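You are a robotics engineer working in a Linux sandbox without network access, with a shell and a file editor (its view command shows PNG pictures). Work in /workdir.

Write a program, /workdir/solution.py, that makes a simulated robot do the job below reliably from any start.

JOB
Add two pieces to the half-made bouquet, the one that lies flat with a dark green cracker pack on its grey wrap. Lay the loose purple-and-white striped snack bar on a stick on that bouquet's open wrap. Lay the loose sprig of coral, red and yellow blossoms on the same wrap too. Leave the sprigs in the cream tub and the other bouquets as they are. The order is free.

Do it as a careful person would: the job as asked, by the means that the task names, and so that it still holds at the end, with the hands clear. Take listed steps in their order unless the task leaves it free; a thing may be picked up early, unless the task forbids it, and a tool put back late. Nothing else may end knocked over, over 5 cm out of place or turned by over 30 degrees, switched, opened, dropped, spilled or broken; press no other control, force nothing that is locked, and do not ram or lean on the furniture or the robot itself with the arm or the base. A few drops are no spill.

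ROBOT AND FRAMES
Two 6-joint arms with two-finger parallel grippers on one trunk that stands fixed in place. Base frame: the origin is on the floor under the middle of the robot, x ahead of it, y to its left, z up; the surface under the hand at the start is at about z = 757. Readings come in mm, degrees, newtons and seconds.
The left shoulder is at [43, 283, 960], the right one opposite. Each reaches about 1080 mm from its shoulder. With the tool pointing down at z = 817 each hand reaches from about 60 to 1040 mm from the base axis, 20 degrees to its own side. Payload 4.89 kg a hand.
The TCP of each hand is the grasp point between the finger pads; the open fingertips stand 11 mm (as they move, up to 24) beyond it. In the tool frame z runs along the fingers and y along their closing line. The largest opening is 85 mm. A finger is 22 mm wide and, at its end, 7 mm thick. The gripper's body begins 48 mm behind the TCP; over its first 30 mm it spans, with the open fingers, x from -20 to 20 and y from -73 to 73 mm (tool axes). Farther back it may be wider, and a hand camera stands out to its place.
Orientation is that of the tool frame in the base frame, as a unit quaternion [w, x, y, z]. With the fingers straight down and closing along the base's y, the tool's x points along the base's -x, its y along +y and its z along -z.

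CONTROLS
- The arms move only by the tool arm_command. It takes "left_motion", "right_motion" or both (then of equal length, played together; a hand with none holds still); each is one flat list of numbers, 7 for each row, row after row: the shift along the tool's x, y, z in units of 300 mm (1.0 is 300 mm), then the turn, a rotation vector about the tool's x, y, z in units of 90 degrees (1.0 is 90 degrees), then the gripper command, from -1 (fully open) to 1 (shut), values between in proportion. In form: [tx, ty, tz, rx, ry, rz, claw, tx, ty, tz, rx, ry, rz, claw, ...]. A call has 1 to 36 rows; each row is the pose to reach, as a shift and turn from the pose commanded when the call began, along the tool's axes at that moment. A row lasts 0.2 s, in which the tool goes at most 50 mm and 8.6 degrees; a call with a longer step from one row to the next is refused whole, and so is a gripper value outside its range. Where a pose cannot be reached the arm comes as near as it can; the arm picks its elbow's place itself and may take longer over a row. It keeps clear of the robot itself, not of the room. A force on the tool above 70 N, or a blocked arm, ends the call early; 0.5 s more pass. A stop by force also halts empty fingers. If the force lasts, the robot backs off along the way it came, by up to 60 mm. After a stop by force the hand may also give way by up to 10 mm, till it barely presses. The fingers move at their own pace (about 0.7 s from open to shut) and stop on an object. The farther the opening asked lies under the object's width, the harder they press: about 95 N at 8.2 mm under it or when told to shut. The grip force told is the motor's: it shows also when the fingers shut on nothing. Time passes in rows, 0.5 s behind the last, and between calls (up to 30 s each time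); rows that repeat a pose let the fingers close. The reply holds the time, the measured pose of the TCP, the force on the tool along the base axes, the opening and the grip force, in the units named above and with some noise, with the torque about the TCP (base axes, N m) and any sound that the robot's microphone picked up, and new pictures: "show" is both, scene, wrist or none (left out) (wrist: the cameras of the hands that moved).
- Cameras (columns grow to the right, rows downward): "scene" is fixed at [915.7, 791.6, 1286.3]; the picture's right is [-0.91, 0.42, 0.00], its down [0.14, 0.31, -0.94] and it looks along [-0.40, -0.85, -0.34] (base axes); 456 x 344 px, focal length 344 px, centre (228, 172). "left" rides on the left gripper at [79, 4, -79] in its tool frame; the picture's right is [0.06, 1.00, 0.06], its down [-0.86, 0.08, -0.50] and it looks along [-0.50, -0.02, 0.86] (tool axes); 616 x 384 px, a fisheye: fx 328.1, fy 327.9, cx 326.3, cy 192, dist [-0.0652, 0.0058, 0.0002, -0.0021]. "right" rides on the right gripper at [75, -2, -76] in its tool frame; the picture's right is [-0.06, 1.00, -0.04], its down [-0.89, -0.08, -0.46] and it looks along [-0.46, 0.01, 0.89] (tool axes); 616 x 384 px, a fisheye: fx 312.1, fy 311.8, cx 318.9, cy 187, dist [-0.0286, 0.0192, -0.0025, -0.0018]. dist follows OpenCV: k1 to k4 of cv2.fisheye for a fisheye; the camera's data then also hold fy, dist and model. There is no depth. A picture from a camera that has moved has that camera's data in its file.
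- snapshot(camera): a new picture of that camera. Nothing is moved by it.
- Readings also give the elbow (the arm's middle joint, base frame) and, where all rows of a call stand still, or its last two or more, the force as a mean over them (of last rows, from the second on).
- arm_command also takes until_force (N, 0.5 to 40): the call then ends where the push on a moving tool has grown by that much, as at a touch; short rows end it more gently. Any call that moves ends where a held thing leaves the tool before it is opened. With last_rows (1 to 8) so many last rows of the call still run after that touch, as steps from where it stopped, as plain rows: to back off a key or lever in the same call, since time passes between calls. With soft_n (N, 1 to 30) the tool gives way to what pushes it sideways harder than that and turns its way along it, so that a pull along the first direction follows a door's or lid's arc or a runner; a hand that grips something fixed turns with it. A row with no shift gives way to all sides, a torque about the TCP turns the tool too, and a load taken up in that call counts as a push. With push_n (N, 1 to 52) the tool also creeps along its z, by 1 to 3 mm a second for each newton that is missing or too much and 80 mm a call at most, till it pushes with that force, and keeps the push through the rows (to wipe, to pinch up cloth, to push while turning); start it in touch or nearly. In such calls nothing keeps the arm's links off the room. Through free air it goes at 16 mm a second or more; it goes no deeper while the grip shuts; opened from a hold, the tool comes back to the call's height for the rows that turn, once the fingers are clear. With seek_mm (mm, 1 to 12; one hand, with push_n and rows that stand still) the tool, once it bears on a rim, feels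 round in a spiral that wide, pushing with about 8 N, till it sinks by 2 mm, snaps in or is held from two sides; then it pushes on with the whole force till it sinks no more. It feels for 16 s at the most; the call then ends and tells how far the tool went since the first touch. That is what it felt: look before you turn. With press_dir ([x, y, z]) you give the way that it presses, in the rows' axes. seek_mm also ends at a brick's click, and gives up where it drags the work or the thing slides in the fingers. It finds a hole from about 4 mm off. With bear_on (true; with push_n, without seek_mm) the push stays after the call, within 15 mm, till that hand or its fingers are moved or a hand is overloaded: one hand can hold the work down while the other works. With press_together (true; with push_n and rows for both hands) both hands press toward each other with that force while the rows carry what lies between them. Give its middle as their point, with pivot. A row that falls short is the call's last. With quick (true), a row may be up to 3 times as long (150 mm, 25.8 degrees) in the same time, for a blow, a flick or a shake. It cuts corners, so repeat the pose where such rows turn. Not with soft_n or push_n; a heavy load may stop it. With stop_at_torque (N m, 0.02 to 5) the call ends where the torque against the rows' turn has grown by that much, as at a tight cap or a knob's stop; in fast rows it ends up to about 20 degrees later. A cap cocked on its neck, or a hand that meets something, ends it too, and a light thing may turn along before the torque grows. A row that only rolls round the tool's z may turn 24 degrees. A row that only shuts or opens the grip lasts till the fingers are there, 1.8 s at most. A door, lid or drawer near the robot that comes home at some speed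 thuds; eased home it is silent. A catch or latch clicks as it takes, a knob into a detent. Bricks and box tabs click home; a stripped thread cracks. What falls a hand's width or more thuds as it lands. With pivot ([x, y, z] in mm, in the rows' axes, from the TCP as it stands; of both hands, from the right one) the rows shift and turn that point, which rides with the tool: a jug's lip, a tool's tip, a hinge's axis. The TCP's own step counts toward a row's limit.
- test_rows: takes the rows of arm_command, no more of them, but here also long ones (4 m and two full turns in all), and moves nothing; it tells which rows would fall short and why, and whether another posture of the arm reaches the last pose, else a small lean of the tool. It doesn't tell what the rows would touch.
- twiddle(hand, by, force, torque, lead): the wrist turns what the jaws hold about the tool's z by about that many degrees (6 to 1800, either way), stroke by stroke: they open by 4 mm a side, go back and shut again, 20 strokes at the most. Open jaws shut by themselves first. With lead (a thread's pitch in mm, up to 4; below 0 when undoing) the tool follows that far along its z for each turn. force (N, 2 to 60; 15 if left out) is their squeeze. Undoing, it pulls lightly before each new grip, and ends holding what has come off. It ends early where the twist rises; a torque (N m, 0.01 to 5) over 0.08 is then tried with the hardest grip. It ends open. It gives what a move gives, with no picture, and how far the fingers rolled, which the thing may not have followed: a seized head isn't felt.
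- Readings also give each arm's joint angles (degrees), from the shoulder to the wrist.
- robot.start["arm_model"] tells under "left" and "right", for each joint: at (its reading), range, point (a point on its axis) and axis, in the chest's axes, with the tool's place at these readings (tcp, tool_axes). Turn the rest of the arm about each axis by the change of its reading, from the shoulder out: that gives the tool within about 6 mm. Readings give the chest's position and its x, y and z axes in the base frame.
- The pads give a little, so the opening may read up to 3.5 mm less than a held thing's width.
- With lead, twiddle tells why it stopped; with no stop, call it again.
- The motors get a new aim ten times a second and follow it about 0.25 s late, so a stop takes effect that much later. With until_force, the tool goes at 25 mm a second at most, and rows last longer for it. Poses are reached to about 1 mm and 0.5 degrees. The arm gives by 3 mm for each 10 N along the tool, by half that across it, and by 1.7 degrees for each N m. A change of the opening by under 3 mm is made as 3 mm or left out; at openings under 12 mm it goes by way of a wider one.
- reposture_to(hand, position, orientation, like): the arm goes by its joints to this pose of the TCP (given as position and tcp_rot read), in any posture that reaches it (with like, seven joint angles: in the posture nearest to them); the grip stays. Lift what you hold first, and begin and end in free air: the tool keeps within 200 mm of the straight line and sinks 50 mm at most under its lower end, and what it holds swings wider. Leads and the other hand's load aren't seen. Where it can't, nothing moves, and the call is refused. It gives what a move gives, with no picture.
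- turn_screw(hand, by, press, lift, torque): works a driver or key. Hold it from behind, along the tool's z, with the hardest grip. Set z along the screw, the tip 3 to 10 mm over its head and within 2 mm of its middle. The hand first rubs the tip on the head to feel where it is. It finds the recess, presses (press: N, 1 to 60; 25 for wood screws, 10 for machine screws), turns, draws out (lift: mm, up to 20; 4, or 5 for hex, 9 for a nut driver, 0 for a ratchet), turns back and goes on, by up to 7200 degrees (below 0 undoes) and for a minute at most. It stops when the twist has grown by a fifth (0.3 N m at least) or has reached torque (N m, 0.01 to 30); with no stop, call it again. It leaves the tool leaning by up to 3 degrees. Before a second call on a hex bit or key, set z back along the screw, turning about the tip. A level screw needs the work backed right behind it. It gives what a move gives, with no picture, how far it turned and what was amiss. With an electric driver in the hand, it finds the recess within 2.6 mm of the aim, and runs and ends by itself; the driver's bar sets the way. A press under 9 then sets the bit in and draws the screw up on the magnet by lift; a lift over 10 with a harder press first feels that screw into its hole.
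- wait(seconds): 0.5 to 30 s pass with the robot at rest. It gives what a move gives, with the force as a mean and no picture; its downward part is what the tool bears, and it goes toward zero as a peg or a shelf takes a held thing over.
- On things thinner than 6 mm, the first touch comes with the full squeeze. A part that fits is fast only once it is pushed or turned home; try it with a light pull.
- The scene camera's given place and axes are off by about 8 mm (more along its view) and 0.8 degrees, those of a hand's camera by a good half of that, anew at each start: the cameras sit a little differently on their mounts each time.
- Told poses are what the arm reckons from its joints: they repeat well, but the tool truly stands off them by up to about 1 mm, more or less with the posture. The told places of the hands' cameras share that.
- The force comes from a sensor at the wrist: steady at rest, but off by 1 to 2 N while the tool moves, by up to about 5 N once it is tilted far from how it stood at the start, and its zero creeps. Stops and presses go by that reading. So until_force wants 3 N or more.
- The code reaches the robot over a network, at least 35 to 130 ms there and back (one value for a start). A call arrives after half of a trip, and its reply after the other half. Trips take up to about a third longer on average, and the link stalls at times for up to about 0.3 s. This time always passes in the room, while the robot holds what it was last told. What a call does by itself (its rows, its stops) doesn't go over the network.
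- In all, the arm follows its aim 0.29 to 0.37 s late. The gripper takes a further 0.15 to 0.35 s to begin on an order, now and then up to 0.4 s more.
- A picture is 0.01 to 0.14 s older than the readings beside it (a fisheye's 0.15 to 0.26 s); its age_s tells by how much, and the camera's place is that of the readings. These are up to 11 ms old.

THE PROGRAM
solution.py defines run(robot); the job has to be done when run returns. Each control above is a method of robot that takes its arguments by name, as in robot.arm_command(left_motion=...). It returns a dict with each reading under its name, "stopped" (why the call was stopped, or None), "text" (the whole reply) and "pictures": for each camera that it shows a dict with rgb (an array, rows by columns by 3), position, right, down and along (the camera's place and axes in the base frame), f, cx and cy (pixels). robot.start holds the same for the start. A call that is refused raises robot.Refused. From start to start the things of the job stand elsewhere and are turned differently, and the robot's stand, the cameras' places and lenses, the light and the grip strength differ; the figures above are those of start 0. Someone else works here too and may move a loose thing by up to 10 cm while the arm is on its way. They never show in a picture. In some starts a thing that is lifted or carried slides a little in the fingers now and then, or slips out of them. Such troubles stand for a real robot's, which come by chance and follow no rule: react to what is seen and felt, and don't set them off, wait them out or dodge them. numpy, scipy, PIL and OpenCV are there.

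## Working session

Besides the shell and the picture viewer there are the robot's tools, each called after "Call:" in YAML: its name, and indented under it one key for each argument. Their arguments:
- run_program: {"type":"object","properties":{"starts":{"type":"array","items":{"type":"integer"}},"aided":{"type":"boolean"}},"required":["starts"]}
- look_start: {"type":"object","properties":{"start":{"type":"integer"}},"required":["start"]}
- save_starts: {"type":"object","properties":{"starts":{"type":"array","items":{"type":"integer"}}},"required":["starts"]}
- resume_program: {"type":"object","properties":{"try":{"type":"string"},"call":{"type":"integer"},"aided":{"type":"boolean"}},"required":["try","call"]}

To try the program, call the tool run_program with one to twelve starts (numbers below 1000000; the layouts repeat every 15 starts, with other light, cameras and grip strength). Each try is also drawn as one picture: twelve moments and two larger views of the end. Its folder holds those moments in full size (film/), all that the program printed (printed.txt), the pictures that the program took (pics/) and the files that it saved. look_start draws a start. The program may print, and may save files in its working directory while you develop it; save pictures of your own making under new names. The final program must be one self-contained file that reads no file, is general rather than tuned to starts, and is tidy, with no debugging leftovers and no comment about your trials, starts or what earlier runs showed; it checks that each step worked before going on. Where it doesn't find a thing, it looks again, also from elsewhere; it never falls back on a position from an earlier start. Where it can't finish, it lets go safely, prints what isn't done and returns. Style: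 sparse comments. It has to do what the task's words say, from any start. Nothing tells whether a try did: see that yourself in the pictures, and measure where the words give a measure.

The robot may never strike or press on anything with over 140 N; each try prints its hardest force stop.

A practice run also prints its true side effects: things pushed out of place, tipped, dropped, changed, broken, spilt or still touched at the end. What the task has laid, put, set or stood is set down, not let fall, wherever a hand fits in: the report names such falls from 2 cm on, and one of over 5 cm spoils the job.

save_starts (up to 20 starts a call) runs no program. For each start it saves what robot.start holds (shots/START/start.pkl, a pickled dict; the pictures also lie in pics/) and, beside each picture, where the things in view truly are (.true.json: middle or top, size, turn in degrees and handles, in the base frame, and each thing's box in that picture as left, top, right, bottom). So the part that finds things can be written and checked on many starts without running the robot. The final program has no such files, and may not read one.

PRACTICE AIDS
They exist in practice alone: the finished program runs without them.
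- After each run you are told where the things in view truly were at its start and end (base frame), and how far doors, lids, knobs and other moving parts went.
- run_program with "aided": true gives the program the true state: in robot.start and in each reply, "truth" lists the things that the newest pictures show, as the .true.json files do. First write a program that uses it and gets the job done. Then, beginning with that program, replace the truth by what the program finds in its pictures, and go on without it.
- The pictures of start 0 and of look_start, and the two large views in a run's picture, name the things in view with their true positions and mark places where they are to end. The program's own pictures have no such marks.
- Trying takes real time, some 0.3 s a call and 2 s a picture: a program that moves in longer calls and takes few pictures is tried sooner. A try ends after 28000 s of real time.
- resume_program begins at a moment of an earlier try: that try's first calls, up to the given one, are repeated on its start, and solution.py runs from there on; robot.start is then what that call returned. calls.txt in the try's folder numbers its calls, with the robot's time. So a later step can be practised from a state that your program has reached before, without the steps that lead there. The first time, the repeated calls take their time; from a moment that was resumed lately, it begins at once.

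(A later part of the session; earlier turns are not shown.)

Call:
run_program:
  starts: [0,1,2,3,4,9]
  aided: true

```text
start 0: the program ran to its end; ended at 126 s after 94 calls; force stops 1, the hardest at 70 N; side effects: none; picture: runs/011_start0/film.png
truly, at the start (base frame, mm): coconut bar on a stick middle [325.0, 112.0, 765.0], turned 105.0 degrees; half-made bouquet middle [976.0, -145.0, 780.0], turned -32.0 degrees; coral blossom sprig middle [330.0, -275.0, 771.0], turned -107.0 degrees; orange carrying handle middle [544.0, -387.0, 830.0], turned to -0.0 degrees (shut 0.0, open 95.0); craft case lid middle [533.0, -386.0, 818.0], turned to -0.0 degrees (shut 0.0, open 112.0); orange clasp middle [476.0, -382.0, 802.0], turned to -0.0 degrees (shut 0.0, open 80.0); piece of cardboard middle [825.0, 198.0, 759.0], turned -94.0 degrees; craft case middle [531.0, -386.0, 784.0], turned -94.0 degrees; card trimming middle [615.0, -410.0, 760.0], turned 75.0 degrees; cream film offcut middle [590.0, -397.0, 758.0], its own corners [[596.0, -381.0, 757.0], [594.0, -414.0, 760.0], [585.0, -413.0, 759.0], [587.0, -380.0, 758.0]], 100% lying open; dark grey film offcut middle [639.0, -454.0, 758.0], its own corners [[626.0, -433.0, 757.0], [629.0, -476.0, 757.0], [652.0, -475.0, 759.0], [649.0, -432.0, 758.0]], 100% lying open; card trimming middle [628.0, -412.0, 760.0], turned 53.0 degrees; card trimming middle [650.0, -459.0, 760.0], turned 19.0 degrees; card trimming middle [621.0, -387.0, 760.0], turned -19.0 degrees; white blossom sprig middle [816.0, 35.0, 797.0], turned 49.0 degrees; torn carton flap middle [827.0, 284.0, 759.0], turned -87.0 degrees
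truly, at the end (base frame, mm): coconut bar on a stick middle [358.0, 195.0, 765.0], turned 84.0 degrees; half-made bouquet middle [969.0, -137.0, 780.0], turned -32.0 degrees; coral blossom sprig middle [995.0, -166.0, 785.0], turned 18.0 degrees; orange carrying handle middle [544.0, -387.0, 830.0], turned to -0.0 degrees (shut 0.0, open 95.0); craft case lid middle [533.0, -386.0, 818.0], turned to -0.0 degrees (shut 0.0, open 112.0); card trimming middle [639.0, -287.0, 760.0], turned 27.0 degrees; card trimming middle [619.0, -298.0, 759.0], turned 62.0 degrees; card trimming middle [647.0, -312.0, 760.0], turned -55.0 degrees; green film offcut middle [648.0, -320.0, 758.0], its own corners [[631.0, -299.0, 758.0], [637.0, -343.0, 757.0], [665.0, -341.0, 759.0], [659.0, -295.0, 757.0]], 100% lying open; card trimming middle [632.0, -325.0, 759.0], turned -25.0 degrees; beige film offcut middle [605.0, -323.0, 757.0], its own corners [[597.0, -308.0, 757.0], [599.0, -339.0, 757.0], [613.0, -338.0, 757.0], [611.0, -307.0, 757.0]], 100% lying open; card trimming middle [636.0, -341.0, 760.0], turned -9.0 degrees; card trimming middle [620.0, -361.0, 760.0], turned -27.0 degrees; pink film offcut middle [607.0, -356.0, 757.0], its own corners [[600.0, -348.0, 757.0], [602.0, -365.0, 757.0], [613.0, -365.0, 757.0], [612.0, -347.0, 757.0]], 100% lying open; card trimming middle [645.0, -379.0, 761.0], turned -5.0 degrees; card trimming middle [644.0, -381.0, 760.0], turned -78.0 degrees
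truly, parts that move: orange carrying handle turns from 0 (shut) to 95 (open) degrees: -0 at the start, -0 to -0 on the way, -0 at the end; craft case lid turns from 0 (shut) to 112 (open) degrees: -0 at the start, -0 to -0 on the way, -0 at the end; orange clasp turns from 0 (shut) to 80 (open) degrees: -0 at the start, -0 to -0 on the way, -0 at the end
bar flip 180 lean 30 stretch 546 True
moved ([356, 179, 765], 84, 15)
bar flip 180 lean 30 stretch 593 True
floor 0.1 grip 28.5 25.4 ([356, 177, 767], 84, 26)
LOST 42.5 stopped in row 3 (right hand): the held thing left the tool; the commanded pose is now the measured one [302. 185. 816. 174.  30.] 25.0 0.1 ([356, 183, 765], 85, 21)
bar flip 180 lean 30 stretch 597 True
floor 0.1 grip 27.5 29.4 ([357, 187, 767], 84, 29)
LOST 62.8 stopped in row 4 (right hand): the held thing left the tool; the commanded pose is now the measured one [301. 188. 821. 175.  30.] 23.0 0.0 ([357, 187, 765], 84, 21)
bar flip 180 lean 30 stretch 600 True
floor 0.2 grip 26.2 23.8 ([357, 191, 767], 83, 28)
LOST 83.4 stopped in row 2 (right hand): the force on the tool passed its limit at 70 N (the readings are from after the stop); the commanded pose is now the measured one [303. 193. 770. 174.  30.] 25.3 0.5 ([358, 195, 765], 84, 21)
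sprig flip 180 lean 30 stretch 139 False
sprig flip 0 lean 30 stretch 285 True
floor 0.5 grip 38.7 89.6 ([329, -275, 786], -114, 34)
held 38.7 86.4 ([888, -208, 895], 8, 34)
down 16 [ 0. -0.] ([995, -180, 801], 8, 34)
placed ([995, -166, 785], 18, 7) [ 18. -35.] dz 28.0 ([969, -137, 780], -32, 92)

start 1: the program ran to its end; ended at 99 s after 68 calls; force stops 0; side effects: none; picture: runs/011_start1/film.png
truly, at the start (base frame, mm): coconut bar on a stick middle [309.0, -82.0, 667.0], turned 178.0 degrees; half-made bouquet middle [912.0, -34.0, 681.0], turned -23.0 degrees; coral blossom sprig middle [483.0, -112.0, 673.0], turned -134.0 degrees; orange carrying handle middle [510.0, -289.0, 724.0], turned to -0.0 degrees (shut 0.0, open 95.0); dark grey film offcut middle [661.0, -349.0, 661.0], its own corners [[646.0, -333.0, 661.0], [656.0, -370.0, 661.0], [676.0, -365.0, 661.0], [666.0, -328.0, 661.0]], 100% lying open; craft case lid middle [500.0, -290.0, 714.0], turned to -0.0 degrees (shut 0.0, open 112.0); card trimming middle [635.0, -314.0, 663.0], turned 84.0 degrees; card trimming middle [646.0, -313.0, 663.0], turned 61.0 degrees; cream film offcut middle [621.0, -304.0, 661.0], its own corners [[612.0, -292.0, 661.0], [623.0, -319.0, 661.0], [631.0, -316.0, 661.0], [620.0, -289.0, 661.0]], 100% lying open; card trimming middle [637.0, -292.0, 663.0], turned -10.0 degrees; card trimming middle [656.0, -284.0, 663.0], turned -69.0 degrees; grey film offcut middle [657.0, -289.0, 661.0], its own corners [[638.0, -269.0, 661.0], [650.0, -317.0, 661.0], [676.0, -310.0, 661.0], [665.0, -262.0, 661.0]], 100% lying open; card trimming middle [656.0, -283.0, 664.0], turned 4.0 degrees; card trimming middle [633.0, -270.0, 663.0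], turned -18.0 degrees; craft case middle [498.0, -290.0, 684.0], turned -88.0 degrees; pink film offcut middle [620.0, -268.0, 661.0], its own corners [[614.0, -261.0, 661.0], [617.0, -277.0, 661.0], [627.0, -274.0, 661.0], [623.0, -259.0, 661.0]], 100% lying open
truly, at the end (base frame, mm): coconut bar on a stick middle [882.0, -21.0, 682.0], turned -59.0 degrees; half-made bouquet middle [911.0, -34.0, 681.0], turned -23.0 degrees; coral blossom sprig middle [923.0, -83.0, 689.0], turned -143.0 degrees; orange carrying handle middle [510.0, -289.0, 724.0], turned to -0.0 degrees (shut 0.0, open 95.0); craft case lid middle [500.0, -290.0, 714.0], turned to -0.0 degrees (shut 0.0, open 112.0); card trimming middle [643.0, -251.0, 663.0], turned 0.0 degrees; card trimming middle [633.0, -270.0, 663.0], turned -18.0 degrees; card trimming middle [656.0, -283.0, 664.0], turned 4.0 degrees; card trimming middle [649.0, -224.0, 663.0], turned -46.0 degrees; green film offcut middle [652.0, -231.0, 661.0], its own corners [[634.0, -214.0, 662.0], [645.0, -252.0, 661.0], [669.0, -247.0, 662.0], [658.0, -207.0, 661.0]], 100% lying open; pink film offcut middle [620.0, -268.0, 661.0], its own corners [[614.0, -261.0, 661.0], [617.0, -277.0, 661.0], [627.0, -274.0, 661.0], [623.0, -259.0, 661.0]], 100% lying open; card trimming middle [656.0, -284.0, 663.0], turned -69.0 degrees; card trimming middle [637.0, -292.0, 663.0], turned -10.0 degrees; beige film offcut middle [614.0, -239.0, 661.0], its own corners [[605.0, -227.0, 661.0], [611.0, -254.0, 661.0], [623.0, -251.0, 661.0], [617.0, -224.0, 661.0]], 100% lying open; grey film offcut middle [657.0, -289.0, 661.0], its own corners [[638.0, -269.0, 661.0], [650.0, -317.0, 661.0], [676.0, -310.0, 661.0], [665.0, -262.0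, 661.0]], 100% lying open; card trimming middle [623.0, -215.0, 662.0], turned 71.0 degrees
truly, parts that move: orange carrying handle turns from 0 (shut) to 95 (open) degrees: -0 at the start, -0 to -0 on the way, -0 at the end; craft case lid turns from 0 (shut) to 112 (open) degrees: -0 at the start, -0 to -0 on the way, -0 at the end; orange clasp turns from 0 (shut) to 80 (open) degrees: -0 at the start, -0 to -0 on the way, -0 at the end
bar flip 180 lean 30 stretch 376 True
floor 0.5 grip 34.8 22.0 ([309, -82, 667], 178, 0)
LOST 33.4 stopped in row 23 (right hand): the held thing left the tool; the commanded pose is now the measured one [ 502. -115.  770.  104.   30.] 30.8 0.1 ([529, -144, 678], 41, 7)
bar flip 180 lean 30 stretch 453 True
floor 9.3 grip 34.8 21.4 ([532, -147, 677], 41, 7)
held 34.8 21.9 ([789, -77, 774], -54, 10)
down 21 [-0.  1.] ([889, -31, 686], -54, 9)
placed ([886, -25, 682], -55, 26) [-19.  18.] dz 22.0 ([911, -34, 681], -23, 93)
sprig flip 180 lean 30 stretch 327 True
floor 0.1 grip 29.2 65.7 ([489, -100, 687], -118, 44)
held 23.2 63.7 ([822, -120, 789], -150, 71)
down 18 [0. 0.] ([924, -75, 697], -150, 71)
placed ([923, -83, 689], -143, 18) [ -9. -50.] dz 29.0 ([911, -34, 681], -23, 93)

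start 2: the program crashed; ended at 92 s after 68 calls; force stops 0; side effects: bar pick is still touched; picture: runs/011_start2/film.png
truly, at the start (base frame, mm): coconut bar on a stick middle [468.0, 219.0, 779.0], turned -162.0 degrees; half-made bouquet middle [1024.0, -15.0, 795.0], turned -30.0 degrees; coral blossom sprig middle [343.0, -107.0, 786.0], turned -73.0 degrees; orange carrying handle middle [554.0, -257.0, 843.0], turned to -0.0 degrees (shut 0.0, open 95.0); craft case lid middle [545.0, -263.0, 831.0], turned to -0.0 degrees (shut 0.0, open 112.0); orange clasp middle [498.0, -293.0, 815.0], turned to -0.0 degrees (shut 0.0, open 80.0); craft case middle [543.0, -264.0, 798.0], turned -57.0 degrees; pink film offcut middle [656.0, -244.0, 771.0], its own corners [[649.0, -235.0, 771.0], [651.0, -253.0, 771.0], [663.0, -252.0, 771.0], [661.0, -234.0, 771.0]], 100% lying open; card trimming middle [670.0, -248.0, 774.0], turned -25.0 degrees; cream film offcut middle [655.0, -283.0, 771.0], its own corners [[649.0, -267.0, 771.0], [652.0, -301.0, 771.0], [661.0, -300.0, 771.0], [659.0, -266.0, 771.0]], 100% lying open; beige film offcut middle [653.0, -210.0, 771.0], its own corners [[645.0, -195.0, 771.0], [648.0, -226.0, 771.0], [662.0, -225.0, 771.0], [659.0, -193.0, 771.0]], 100% lying open; card trimming middle [672.0, -274.0, 774.0], turned -17.0 degrees; card trimming middle [666.0, -298.0, 774.0], turned 77.0 degrees; card trimming middle [685.0, -226.0, 774.0], turned -10.0 degrees; card trimming middle [696.0, -266.0, 775.0], turned -3.0 degrees; card trimming middle [680.0, -300.0, 774.0], turned 55.0 degrees
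truly, at the end (base frame, mm): coconut bar on a stick middle [551.0, 215.0, 886.0], turned -177.0 degrees; half-made bouquet middle [1024.0, -15.0, 795.0], turned -30.0 degrees; coral blossom sprig middle [343.0, -107.0, 786.0], turned -73.0 degrees; piece of cardboard middle [810.0, 302.0, 773.0], turned -81.0 degrees; white blossom sprig middle [855.0, 162.0, 811.0], turned 50.0 degrees; cream flower tub middle [861.0, 129.0, 819.0], turned -73.0 degrees; lobed leaf sprig middle [872.0, 74.0, 835.0], turned -15.0 degrees; long foliage bunch middle [869.0, 99.0, 793.0], turned -73.0 degrees; short foliage bunch middle [887.0, 171.0, 788.0], turned -73.0 degrees; lilac blossom sprig middle [902.0, 149.0, 826.0], turned -62.0 degrees; jasmine sprig middle [906.0, 98.0, 834.0], turned 16.0 degrees; card trimming middle [687.0, -172.0, 774.0], turned 29.0 degrees; card trimming middle [666.0, -184.0, 773.0], turned 65.0 degrees; torn carton flap middle [822.0, 420.0, 773.0], turned -90.0 degrees; beige film offcut middle [653.0, -210.0, 771.0], its own corners [[645.0, -195.0, 771.0], [648.0, -226.0, 771.0], [662.0, -225.0, 771.0], [659.0, -193.0, 771.0]], 100% lying open; card trimming middle [695.0, -197.0, 774.0], turned -54.0 degrees
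truly, parts that move: orange carrying handle turns from 0 (shut) to 95 (open) degrees: -0 at the start, -0 to -0 on the way, -0 at the end; craft case lid turns from 0 (shut) to 112 (open) degrees: -0 at the start, -0 to -0 on the way, -0 at the end; orange clasp turns from 0 (shut) to 80 (open) degrees: -0 at the start, -0 to -0 on the way, -0 at the end
bar flip 180 lean 42 stretch 739 True
moved ([519, 247, 779], -143, 21)
bar flip 180 lean 42 stretch 746 True
floor 0.1 grip 28.3 22.4 ([518, 246, 781], -144, 29)
LOST 46.1 stopped in row 3 (right hand): the held thing left the tool; the commanded pose is now the measured one [552. 202. 823. -53.  42.] 33.6 0.0 ([516, 244, 779], -143, 21)
bar flip 180 lean 42 stretch 742 True
floor 0.4 grip 26.9 22.9 ([514, 242, 781], -143, 29)
LOST 70.6 stopped in row 3 (right hand): the held thing left the tool; the commanded pose is now the measured one [549. 199. 826. -53.  42.] 22.4 0.1 ([514, 243, 779], -143, 0)
bar flip 180 lean 42 stretch 740 True
floor 0.3 grip 40.0 42.9 ([515, 243, 779], -143, 1)
Traceback (most recent call last):
  File "solution.py", line 240, in run
    s = R.go_to_height(z0 + 110, step=25) or R.go(Pose(*w1, z0 + 110, 70, p.lean), Pose(*w2, z0 + 110, p.heading + 10, p.lean), Pose(*w3, z0 + 110, p.heading, p.lean), step=35)
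                                             ~~~~^^^^^^^^^^^^^^^^^^^^^^^^^^^^^^^^^^^^^^^^^^^^^^^^^^^^^^^^^^^^^^^^^^^^^^^^^^^^^^^^^^^^^^^^^^^^^^^^^^^^^^^^^^^^^^^^^^^^^^^^^^^^^^^
  File "solution.py", line 152, in go
    self.state = self.robot.arm_command(**self.rows(poses[first:first + 36]), **options)
                 ~~~~~~~~~~~~~~~~~~~~~~^^^^^^^^^^^^^^^^^^^^^^^^^^^^^^^^^^^^^^^^^^^^^^^^^
Refused: row 1 steps farther than a row can; nothing moved

start 3: the program ran to its end; ended at 126 s after 99 calls; force stops 1, the hardest at 70 N; side effects: none; picture: runs/011_start3/film.png
truly, at the start (base frame, mm): coconut bar on a stick middle [482.0, 132.0, 774.0], turned -20.0 degrees; half-made bouquet middle [998.0, -201.0, 789.0], turned -30.0 degrees; coral blossom sprig middle [347.0, -196.0, 780.0], turned 104.0 degrees; orange carrying handle middle [507.0, -450.0, 838.0], turned to -0.0 degrees (shut 0.0, open 95.0); craft case lid middle [498.0, -456.0, 826.0], turned to -0.0 degrees (shut 0.0, open 112.0); beige film offcut middle [636.0, -397.0, 766.0], its own corners [[627.0, -383.0, 766.0], [631.0, -413.0, 766.0], [645.0, -412.0, 766.0], [641.0, -381.0, 766.0]], 100% lying open; card trimming middle [649.0, -371.0, 768.0], turned 65.0 degrees; pink film offcut middle [639.0, -431.0, 766.0], its own corners [[633.0, -423.0, 766.0], [635.0, -440.0, 766.0], [646.0, -439.0, 766.0], [644.0, -421.0, 766.0]], 100% lying open; card trimming middle [653.0, -435.0, 768.0], turned -24.0 degrees; card trimming middle [667.0, -414.0, 769.0], turned -7.0 degrees; craft case middle [497.0, -457.0, 792.0], turned -57.0 degrees; card trimming middle [677.0, -384.0, 768.0], turned -54.0 degrees; card trimming middle [668.0, -360.0, 768.0], turned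 30.0 degrees; orange clasp middle [451.0, -487.0, 810.0], turned to -0.0 degrees (shut 0.0, open 80.0); green film offcut middle [679.0, -392.0, 767.0], its own corners [[661.0, -371.0, 766.0], [669.0, -416.0, 766.0], [697.0, -412.0, 766.0], [689.0, -366.0, 766.0]], 100% lying open; card trimming middle [655.0, -460.0, 768.0], turned -16.0 degrees
truly, at the end (base frame, mm): coconut bar on a stick middle [545.0, 203.0, 774.0], turned -24.0 degrees; half-made bouquet middle [989.0, -192.0, 789.0], turned -28.0 degrees; coral blossom sprig middle [1014.0, -239.0, 792.0], turned 9.0 degrees; card trimming middle [668.0, -360.0, 768.0], turned 30.0 degrees; card trimming middle [649.0, -371.0, 768.0], turned 65.0 degrees; card trimming middle [677.0, -384.0, 768.0], turned -54.0 degrees; green film offcut middle [679.0, -392.0, 767.0], its own corners [[661.0, -371.0, 766.0], [669.0, -416.0, 766.0], [697.0, -412.0, 766.0], [689.0, -366.0, 766.0]], 100% lying open; beige film offcut middle [636.0, -397.0, 766.0], its own corners [[627.0, -383.0, 766.0], [631.0, -413.0, 766.0], [645.0, -412.0, 766.0], [641.0, -381.0, 766.0]], 100% lying open; orange carrying handle middle [507.0, -450.0, 838.0], turned to -0.0 degrees (shut 0.0, open 95.0); card trimming middle [667.0, -414.0, 769.0], turned -7.0 degrees; lobed leaf sprig middle [844.0, -114.0, 823.0], turned 4.0 degrees; pink film offcut middle [639.0, -431.0, 766.0], its own corners [[633.0, -423.0, 766.0], [635.0, -440.0, 766.0], [646.0, -439.0, 766.0], [644.0, -421.0, 766.0]], 100% lying open; craft case lid middle [498.0, -456.0, 826.0], turned to -0.0 degrees (shut 0.0, open 112.0); pink play banknote middle [823.0, -298.0, 767.0], its own corners [[737.0, -304.0, 766.0], [768.0, -365.0, 766.0], [909.0, -293.0,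 766.0], [879.0, -232.0, 766.0]], 100% lying open; card trimming middle [678.0, -452.0, 770.0], turned -2.0 degrees; card trimming middle [655.0, -460.0, 768.0], turned -16.0 degrees
truly, parts that move: orange carrying handle turns from 0 (shut) to 95 (open) degrees: -0 at the start, -0 to -0 on the way, -0 at the end; craft case lid turns from 0 (shut) to 112 (open) degrees: -0 at the start, -0 to -0 on the way, -0 at the end; orange clasp turns from 0 (shut) to 80 (open) degrees: -0 at the start, -0 to -0 on the way, -0 at the end
bar flip 180 lean 30 stretch 522 True
moved ([550, 204, 773], -25, 21)
bar flip 180 lean 30 stretch 623 True
floor -0.9 grip 20.1 25.7 ([555, 202, 779], -25, 41)
LOST 46.3 stopped in row 3 (right hand): the held thing left the tool; the commanded pose is now the measured one [574. 255. 825.  65.  30.] 11.6 0.4 ([546, 206, 774], -25, 11)
bar flip 180 lean 30 stretch 622 True
floor -0.7 grip 28.7 22.7 ([542, 206, 776], -24, 24)
LOST 66.9 stopped in row 3 (right hand): the held thing left the tool; the commanded pose is now the measured one [567. 257. 824.  65.  30.] 21.9 0.1 ([547, 203, 773], -24, 21)
bar flip 180 lean 30 stretch 620 True
floor -0.8 grip 25.7 21.8 ([550, 202, 777], -25, 33)
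LOST 89.4 stopped in row 4 (right hand): the held thing left the tool; the commanded pose is now the measured one [571. 253. 828.  66.  30.] 11.2 0.0 ([545, 203, 774], -24, 15)
sprig flip 180 lean 30 stretch 286 False
right hand would fall short: row 8, 9, 10, 11 (row 8: joint 6 at its end (1 is at the shoulder); short by 21.0 mm and 142.0 degrees; another posture of the arm reaches the last pose)
sprig flip 0 lean 30 stretch 247 True
floor 0.3 grip 34.3 53.0 ([343, -202, 795], 105, 39)
held 34.0 52.1 ([907, -265, 904], 19, 39)
down 15 [-0. -1.] ([1012, -234, 808], 19, 39)
placed ([1014, -239, 792], 9, 14) [ 10. -52.] dz 26.0 ([989, -192, 789], -28, 92)

start 4: the program ran to its end; ended at 204 s after 142 calls; force stops 0; side effects: bar pick was dropped, not set down; picture: runs/011_start4/film.png
truly, at the start (base frame, mm): coconut bar on a stick middle [357.0, 245.0, 684.0], turned 92.0 degrees; half-made bouquet middle [890.0, 10.0, 697.0], turned -26.0 degrees; coral blossom sprig middle [436.0, 32.0, 690.0], turned -109.0 degrees; sealed wafer carton middle [750.0, 447.0, 744.0], turned -101.0 degrees; bamboo skewer middle [708.0, -261.0, 678.0], turned -121.0 degrees; piece of cardboard middle [733.0, 304.0, 678.0], turned -88.0 degrees; torn carton flap middle [694.0, 378.0, 678.0], turned -88.0 degrees; card trimming middle [631.0, -302.0, 679.0], turned 26.0 degrees; card trimming middle [618.0, -232.0, 680.0], turned 1.0 degrees; dark grey film offcut middle [617.0, -306.0, 683.0], its own corners [[601.0, -304.0, 691.0], [612.0, -318.0, 682.0], [632.0, -314.0, 679.0], [618.0, -311.0, 695.0]], 64% lying open; card trimming middle [618.0, -233.0, 680.0], turned -72.0 degrees; grey film offcut middle [618.0, -238.0, 677.0], its own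 corners [[600.0, -216.0, 677.0], [609.0, -265.0, 679.0], [636.0, -261.0, 677.0], [627.0, -211.0, 677.0]], 100% lying open; card trimming middle [606.0, -262.0, 679.0], turned 60.0 degrees; card trimming middle [598.0, -240.0, 679.0], turned -13.0 degrees; card trimming middle [594.0, -262.0, 679.0], turned 81.0 degrees; card trimming middle [606.0, -198.0, 679.0], turned -3.0 degrees
truly, at the end (base frame, mm): coconut bar on a stick middle [521.0, 32.0, 679.0], turned 173.0 degrees; half-made bouquet middle [889.0, 10.0, 697.0], turned -26.0 degrees; coral blossom sprig middle [894.0, -29.0, 696.0], turned -138.0 degrees; orange carrying handle middle [484.0, -251.0, 739.0], turned to -0.0 degrees (shut 0.0, open 95.0); card trimming middle [618.0, -232.0, 680.0], turned 1.0 degrees; dark grey film offcut middle [617.0, -306.0, 683.0], its own corners [[601.0, -304.0, 691.0], [612.0, -318.0, 682.0], [632.0, -314.0, 679.0], [618.0, -311.0, 695.0]], 64% lying open; card trimming middle [618.0, -233.0, 680.0], turned -72.0 degrees; grey film offcut middle [618.0, -238.0, 677.0], its own corners [[600.0, -216.0, 677.0], [609.0, -265.0, 679.0], [636.0, -261.0, 677.0], [627.0, -211.0, 677.0]], 100% lying open; card trimming middle [598.0, -240.0, 679.0], turned -13.0 degrees; craft case lid middle [478.0, -258.0, 729.0], turned to -0.0 degrees (shut 0.0, open 112.0); card trimming middle [594.0, -262.0, 679.0], turned 81.0 degrees; card trimming middle [594.0, -218.0, 679.0], turned -20.0 degrees; bamboo skewer middle [708.0, -261.0, 678.0], turned -121.0 degrees; card trimming middle [606.0, -198.0, 679.0], turned -3.0 degrees; cream film offcut middle [582.0, -250.0, 677.0], its own corners [[574.0, -237.0, 677.0], [582.0, -266.0, 677.0], [590.0, -263.0, 678.0], [582.0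, -234.0, 677.0]], 100% lying open; pink film offcut middle [582.0, -215.0, 677.0], its own corners [[575.0, -208.0, 677.0], [578.0, -223.0, 677.0], [588.0, -222.0, 677.0], [585.0, -206.0, 677.0]], 100% lying open
truly, parts that move: orange carrying handle turns from 0 (shut) to 95 (open) degrees: -0 at the start, -0 to -0 on the way, -0 at the end; craft case lid turns from 0 (shut) to 112 (open) degrees: -0 at the start, -0 to -0 on the way, -0 at the end; orange clasp turns from 0 (shut) to 80 (open) degrees: -0 at the start, -0 to -0 on the way, -0 at the end
bar flip 180 lean 30 stretch 661 True
floor 0.1 grip 35.6 27.1 ([357, 245, 684], 92, 1)
LOST 34.5 stopped in row 12 (right hand): the held thing left the tool; the commanded pose is now the measured one [465.  14. 786.  95.  30.] 24.7 0.0 ([521, 32, 679], 173, 170)
bar flip 180 lean 30 stretch 603 True
floor 5.4 grip 4.4 0.0 ([521, 32, 679], 173, 171)
held 4.4 0.0 ([521, 32, 679], 173, 171)
LOST 78.0 None [911.  42. 717.  33.  30.] 4.4 0.1 ([521, 32, 679], 173, 171)
bar flip 180 lean 30 stretch 603 False
right hand would fall short: row 8, 9, 10, 11 (row 8: joint 6 at its end (1 is at the shoulder); short by 22.0 mm and 174.0 degrees; another posture of the arm reaches the last pose)
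bar flip 0 lean 30 stretch 411 True
floor 0.3 grip 5.2 0.1 ([521, 32, 679], 173, 171)
held 5.2 0.1 ([521, 32, 679], 173, 171)
LOST 114.6 None [848.   7. 717.  33.  30.] 5.2 0.1 ([521, 32, 679], 173, 171)
bar flip 180 lean 30 stretch 603 False
right hand would fall short: row 8, 9, 10, 11 (row 8: joint 6 at its end (1 is at the shoulder); short by 18.0 mm and 172.0 degrees; another posture of the arm reaches the last pose)
bar flip 0 lean 30 stretch 411 True
floor 0.3 grip 3.9 0.0 ([521, 32, 679], 173, 171)
held 3.9 0.0 ([521, 32, 679], 173, 171)
LOST 150.8 None [848.   7. 717.  33.  30.] 3.9 0.0 ([521, 32, 679], 173, 171)
sprig flip 180 lean 30 stretch 435 True
floor 3.0 grip 28.1 27.6 ([486, 46, 686], -77, 174)
LOST 167.9 stopped in row 3 (right hand): the held thing left the tool; the commanded pose is now the measured one [486.  51. 742.  87.  30.] 11.7 0.0 ([469, 48, 703], -116, 110)
sprig flip 180 lean 30 stretch 413 True
floor 0.3 grip 35.9 26.9 ([479, 38, 688], -94, 170)
held 26.0 25.0 ([792, -64, 780], -128, 163)
down 27 [0. 0.] ([895, -26, 700], -128, 163)
placed ([894, -29, 696], -138, 176) [ -9. -38.] dz 19.0 ([889, 10, 697], -26, 92)

start 9: the program ran to its end; ended at 132 s after 101 calls; force stops 0; side effects: skewer stub was pushed out of place; picture: runs/011_start9/film.png
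truly, at the start (base frame, mm): coconut bar on a stick middle [515.0, 134.0, 778.0], turned -158.0 degrees; half-made bouquet middle [1050.0, 67.0, 793.0], turned -22.0 degrees; coral blossom sprig middle [400.0, -62.0, 784.0], turned 159.0 degrees; orange carrying handle middle [610.0, -214.0, 842.0], turned to -0.0 degrees (shut 0.0, open 95.0); craft case lid middle [600.0, -211.0, 830.0], turned to -0.0 degrees (shut 0.0, open 112.0); orange clasp middle [545.0, -195.0, 814.0], turned to -0.0 degrees (shut 0.0, open 80.0); craft case middle [598.0, -210.0, 796.0], turned -106.0 degrees; torn carton flap middle [772.0, 472.0, 771.0], turned -87.0 degrees; cream film offcut middle [724.0, -251.0, 770.0], its own corners [[715.0, -235.0, 770.0], [723.0, -269.0, 770.0], [732.0, -267.0, 770.0], [724.0, -233.0, 770.0]], 100% lying open; pink film offcut middle [719.0, -211.0, 770.0], its own corners [[711.0, -204.0, 770.0], [716.0, -221.0, 770.0], [727.0, -219.0, 770.0], [723.0, -201.0, 770.0]], 100% lying open; card trimming middle [737.0, -264.0, 772.0], turned 85.0 degrees; beige film offcut middle [712.0, -178.0, 770.0], its own corners [[701.0, -165.0, 770.0], [709.0, -195.0, 770.0], [722.0, -192.0, 770.0], [715.0, -161.0, 770.0]], 100% lying open; card trimming middle [739.0, -239.0, 772.0], turned -9.0 degrees; card trimming middle [734.0, -214.0, 772.0], turned -16.0 degrees; piece of cardboard middle [850.0, 388.0, 771.0], turned -84.0 degrees; card trimming middle [750.0, -263.0, 772.0], turned 63.0 degrees
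truly, at the end (base frame, mm): coconut bar on a stick middle [886.0, 57.0, 779.0], turned 165.0 degrees; half-made bouquet middle [1049.0, 64.0, 793.0], turned -23.0 degrees; coral blossom sprig middle [1029.0, 24.0, 803.0], turned 26.0 degrees; orange carrying handle middle [610.0, -214.0, 842.0], turned to -0.0 degrees (shut 0.0, open 95.0); craft case lid middle [600.0, -211.0, 830.0], turned to -0.0 degrees (shut 0.0, open 112.0); orange clasp middle [545.0, -195.0, 814.0], turned to -0.0 degrees (shut 0.0, open 80.0); craft case middle [598.0, -210.0, 796.0], turned -106.0 degrees; cream film offcut middle [724.0, -251.0, 770.0], its own corners [[715.0, -235.0, 770.0], [723.0, -269.0, 770.0], [732.0, -267.0, 770.0], [724.0, -233.0, 770.0]], 100% lying open; pink film offcut middle [719.0, -211.0, 770.0], its own corners [[711.0, -204.0, 770.0], [716.0, -221.0, 770.0], [727.0, -219.0, 770.0], [723.0, -201.0, 770.0]], 100% lying open; card trimming middle [737.0, -264.0, 772.0], turned 85.0 degrees; card trimming middle [739.0, -239.0, 772.0], turned -9.0 degrees; card trimming middle [734.0, -214.0, 772.0], turned -16.0 degrees; beige film offcut middle [712.0, -178.0, 770.0], its own corners [[701.0, -165.0, 770.0], [709.0, -195.0, 770.0], [722.0, -192.0, 770.0], [715.0, -161.0, 770.0]], 100% lying open; card trimming middle [750.0, -263.0, 772.0], turned 63.0 degrees; card trimming middle [762.0, -230.0, 773.0], turned -68.0 degrees; card trimming middle [761.0, -228.0, 774.0], turned 5.0 degrees
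truly, parts that move: orange carrying handle turns from 0 (shut) to 95 (open) degrees: -0 at the start, -0 to -0 on the way, -0 at the end; craft case lid turns from 0 (shut) to 112 (open) degrees: -0 at the start, -0 to -0 on the way, -0 at the end; orange clasp turns from 0 (shut) to 80 (open) degrees: -0 at the start, -0 to -0 on the way, -0 at the end
bar flip 0 lean 42 stretch 526 True
floor 0.1 grip 40.0 23.0 ([515, 134, 778], -158, 0)
LOST 28.4 stopped in row 7 (right hand): the held thing left the tool; the commanded pose is now the measured one [631. -32. 880.  68.  42.] 36.5 0.0 ([608, 54, 778], 171, 0)
bar flip 0 lean 42 stretch 460 True
floor 0.2 grip 40.0 24.2 ([607, 54, 778], 171, 1)
LOST 48.0 stopped in row 12 (right hand): the held thing left the tool; the commanded pose is now the measured one [902.  13. 882.  37.  42.] 35.6 0.2 ([912, 48, 779], 160, 18)
bar flip 0 lean 42 stretch 714 True
floor 0.4 grip 14.9 27.8 ([912, 48, 789], 159, 70)
LOST 71.5 stopped in row 5 (right hand): the held thing left the tool; the commanded pose is now the measured one [893.  -5. 880.  70.  42.] 10.8 0.3 ([882, 58, 779], 164, 18)
bar flip 0 lean 42 stretch 699 True
floor 0.8 grip 25.9 20.9 ([877, 60, 781], 165, 34)
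LOST 93.3 stopped in row 4 (right hand): the held thing left the tool; the commanded pose is now the measured one [866.   6. 833.  74.  42.] 13.5 0.0 ([886, 57, 779], 165, 17)
sprig flip 180 lean 42 stretch 311 False
right hand would fall short: row 4, 5, 6, 7, 8, 9, 10, 11, 12, 13 (row 4: joint 3 at its end (1 is at the shoulder); short by 29.0 mm and 19.0 degrees; another posture of the arm reaches the last pose)
sprig flip 0 lean 42 stretch 523 True
floor 0.3 grip 34.3 58.8 ([403, -70, 799], 159, 45)
held 34.3 58.5 ([926, -30, 907], 25, 44)
down 24 [1. 0.] ([1026, 17, 820], 25, 45)
placed ([1029, 24, 803], 26, 8) [-35. -28.] dz 33.0 ([1049, 64, 793], -23, 92)
```

```bash
cd /workdir && ls . src dev runs | head -120 && cat src/a_head.py src/c_arm.py
```

```text
.:
dev
m_right.png
m_scene.png
pics
runs
shots
solution.py
src
start0
summ.py
t.png

dev:
aid1.py
base0.py
cam.py
ex1.py
ex2.py
ex3.py
ex4.py
ex5.py
ex6.py
ex7.py
kin.py
mos.py
sprig_pts.npy
t1.py
t2.py
t3.py

runs:
002_start8
003_start0
004_start14
006_start9
007_start9
008_start24
008_start39
008_start54
008_start9
009_start24
009_start39
009_start9
010_start24
010_start9
011_start0
011_start1
011_start2
011_start3
011_start4
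011_start9

src:
a_head.py
c_arm.py
"""Lay the loose snack bar and the loose blossom sprig on the half-made bouquet.

Lengths are in mm and angles in degrees, in the base frame unless noted.
"""
from collections import namedtuple

import cv2
import numpy as np
from scipy.optimize import minimize
from scipy.spatial.transform import Rotation

# x, y: the grip point; z: the lowest corner of the shut fingers.
# The fingers lean towards the heading, with the camera on their upper side.
Pose = namedtuple("Pose", "x y z heading lean")
Seen = namedtuple("Seen", "xy angle scale score")


class GiveUp(Exception):
    pass


def unit(angle):
    return np.array([np.cos(np.radians(angle)), np.sin(np.radians(angle))])


def frame(angle):
    """Rows are the forward and the leftward axis of a level frame."""
    return np.array([unit(angle), unit(angle + 90)])


def bearing(vector):
    return float(np.degrees(np.arctan2(vector[1], vector[0])))


def signed(angle, period=360):
    return (angle + period / 2) % period - period / 2


# ------------------------------------------------------------------ arms

FULL_GAP = 85.0
TOUCH_FORCE = 4.0
HAND_LENGTH, WRIST_LINK, WRIST_OFFSET = 242.0, 100.0, 134.0
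MIN_STRETCH, MAX_STRETCH = 215.0, 811.0
ROLL_MARGIN = 10.0


def tool_axes(pose):
    turn = Rotation.from_euler("ZYX", [pose.heading, -pose.lean, 180], degrees=True)
    return turn.as_matrix()


def tcp_offset(heading, lean):
    cos, sin = unit(lean)
    return np.append(-12 * sin * unit(heading), 24 * cos + 11 * sin)


def tcp(pose):
    return np.array(pose[:3]) + tcp_offset(pose.heading, pose.lean)


def tip_rise(gap, lean):
    """How much higher the fingertips stand at this opening than when shut."""
    return (57 - np.sqrt(57 ** 2 - (gap / 2 - 5.5) ** 2)) * unit(lean)[0]


class Arm:
    def __init__(self, robot, side):
        self.robot, self.side = robot, side
        self.state = robot.start
        self.asked_gap = FULL_GAP
        self.shoulder = np.add(robot.start["chest position"],
                               robot.start["arm_model"][side]["point"][0])

    @property
    def gap(self):
        return self.state[self.side + "_finger_gap"]

    @property
    def squeeze(self):
        return self.state[self.side + "_finger_force"]

    def measured(self):
        axes = Rotation.from_quat(np.roll(self.state[self.side + "_tcp_rot"], -1)).as_matrix()
        return np.array(self.state[self.side + "_position"], float), axes

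    @property
    def pose(self):
        position, axes = self.measured()
        heading = bearing(axes[:, 1]) + 90
        lean = bearing([-axes[2, 2], axes[:2, 2] @ unit(heading)])
        return Pose(*(position - tcp_offset(heading, lean)), heading, lean)

    def posture(self, pose):
        """The bearing of the arm's plane and the distance from shoulder to wrist."""
        along = tool_axes(pose)[:, 2]
        wrist = tcp(pose) - HAND_LENGTH * along - self.shoulder
        skew = np.degrees(np.arcsin(min(1.0, WRIST_OFFSET / np.hypot(*wrist[:2]))))
        plane = bearing(wrist) + (skew if self.side == "left" else -skew)
        normal = np.append(unit(plane + 90), 0)
        link = np.cross(along, normal)
        joint = wrist - (wrist @ normal) * normal - WRIST_LINK * link / np.linalg.norm(link)
        return plane, np.linalg.norm(joint)

    def reaches(self, pose):
        return MIN_STRETCH <= self.posture(pose)[1] <= MAX_STRETCH

    def unwound(self, pose, margin=ROLL_MARGIN):
        """The pose with its heading brought within the range of the wrist's roll."""
        plane = self.posture(pose)[0]
        roll = np.clip((pose.heading - plane) % 360, margin, 360 - margin)
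        return pose._replace(heading=plane + roll)

    def path(self, waypoints, step, turn):
        poses, last = [], np.array(self.unwound(self.pose, 0))
        for waypoint in waypoints:
            goal = np.array(self.unwound(waypoint))
            change = goal - last
            count = int(max(np.linalg.norm(change[:3]) / step, np.hypot(*change[3:]) / turn)) + 1
            for k in range(1, count + 1):
                pose = Pose(*(last + change * k / count))
                plane = self.posture(pose)[0]
                roll = np.clip(pose.heading - plane, ROLL_MARGIN - 2, 362 - ROLL_MARGIN)
                poses.append(pose._replace(heading=plane + roll))
            last = goal
        return poses

    def rows(self, poses):
        position, axes = self.measured()
        rows = []
        for pose in poses:
            turn = Rotation.from_matrix(axes.T @ tool_axes(pose)).as_rotvec(degrees=True)
            rows += [*(axes.T @ (tcp(pose) - position) / 300), *(turn / 90), self.claw()]
        return {self.side + "_motion": [float(value) for value in rows]}

    def claw(self):
        return float(1 - 2 * self.asked_gap / FULL_GAP)

    def can_follow(self, *waypoints):
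        if not all(self.reaches(pose) for pose in waypoints):
            return False
        try:
            reply = self.robot.test_rows(**self.rows(self.path(waypoints, 120, 25)))
        except self.robot.Refused:
            return False
        return "every row is in reach" in reply["text"]

    def go(self, *waypoints, step=42, turn=7.5, **options):
        """Returns why the move was stopped, or None."""
        poses = self.path(waypoints, step, turn)
        for first in range(0, len(poses), 36):
            self.state = self.robot.arm_command(**self.rows(poses[first:first + 36]), **options)
            if self.state["stopped"]:
                return self.state["stopped"]
        return None

    def go_to_height(self, z, **options):
        return self.go(self.pose._replace(z=z), **options)

    def rise_to(self, z, **options):
        return self.go_to_height(z, **options) if self.pose.z < z - 5 else None

    def feel_down(self, z):
        return self.go_to_height(z, step=2.5, until_force=TOUCH_FORCE)

    def jaws(self, gap):
        self.asked_gap = float(np.clip(gap, 0, FULL_GAP))
        row = [0.0] * 6 + [self.claw()]
        self.state = self.robot.arm_command(**{self.side + "_motion": row * 2})

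    def holds(self):
        return self.gap > 6 and self.squeeze > 8

    def look(self):
        self.state = self.robot.wait(seconds=0.5)
        picture = self.robot.snapshot(camera=self.side)["pictures"][self.side]
        return View(picture, *self.measured(), self.gap)
```

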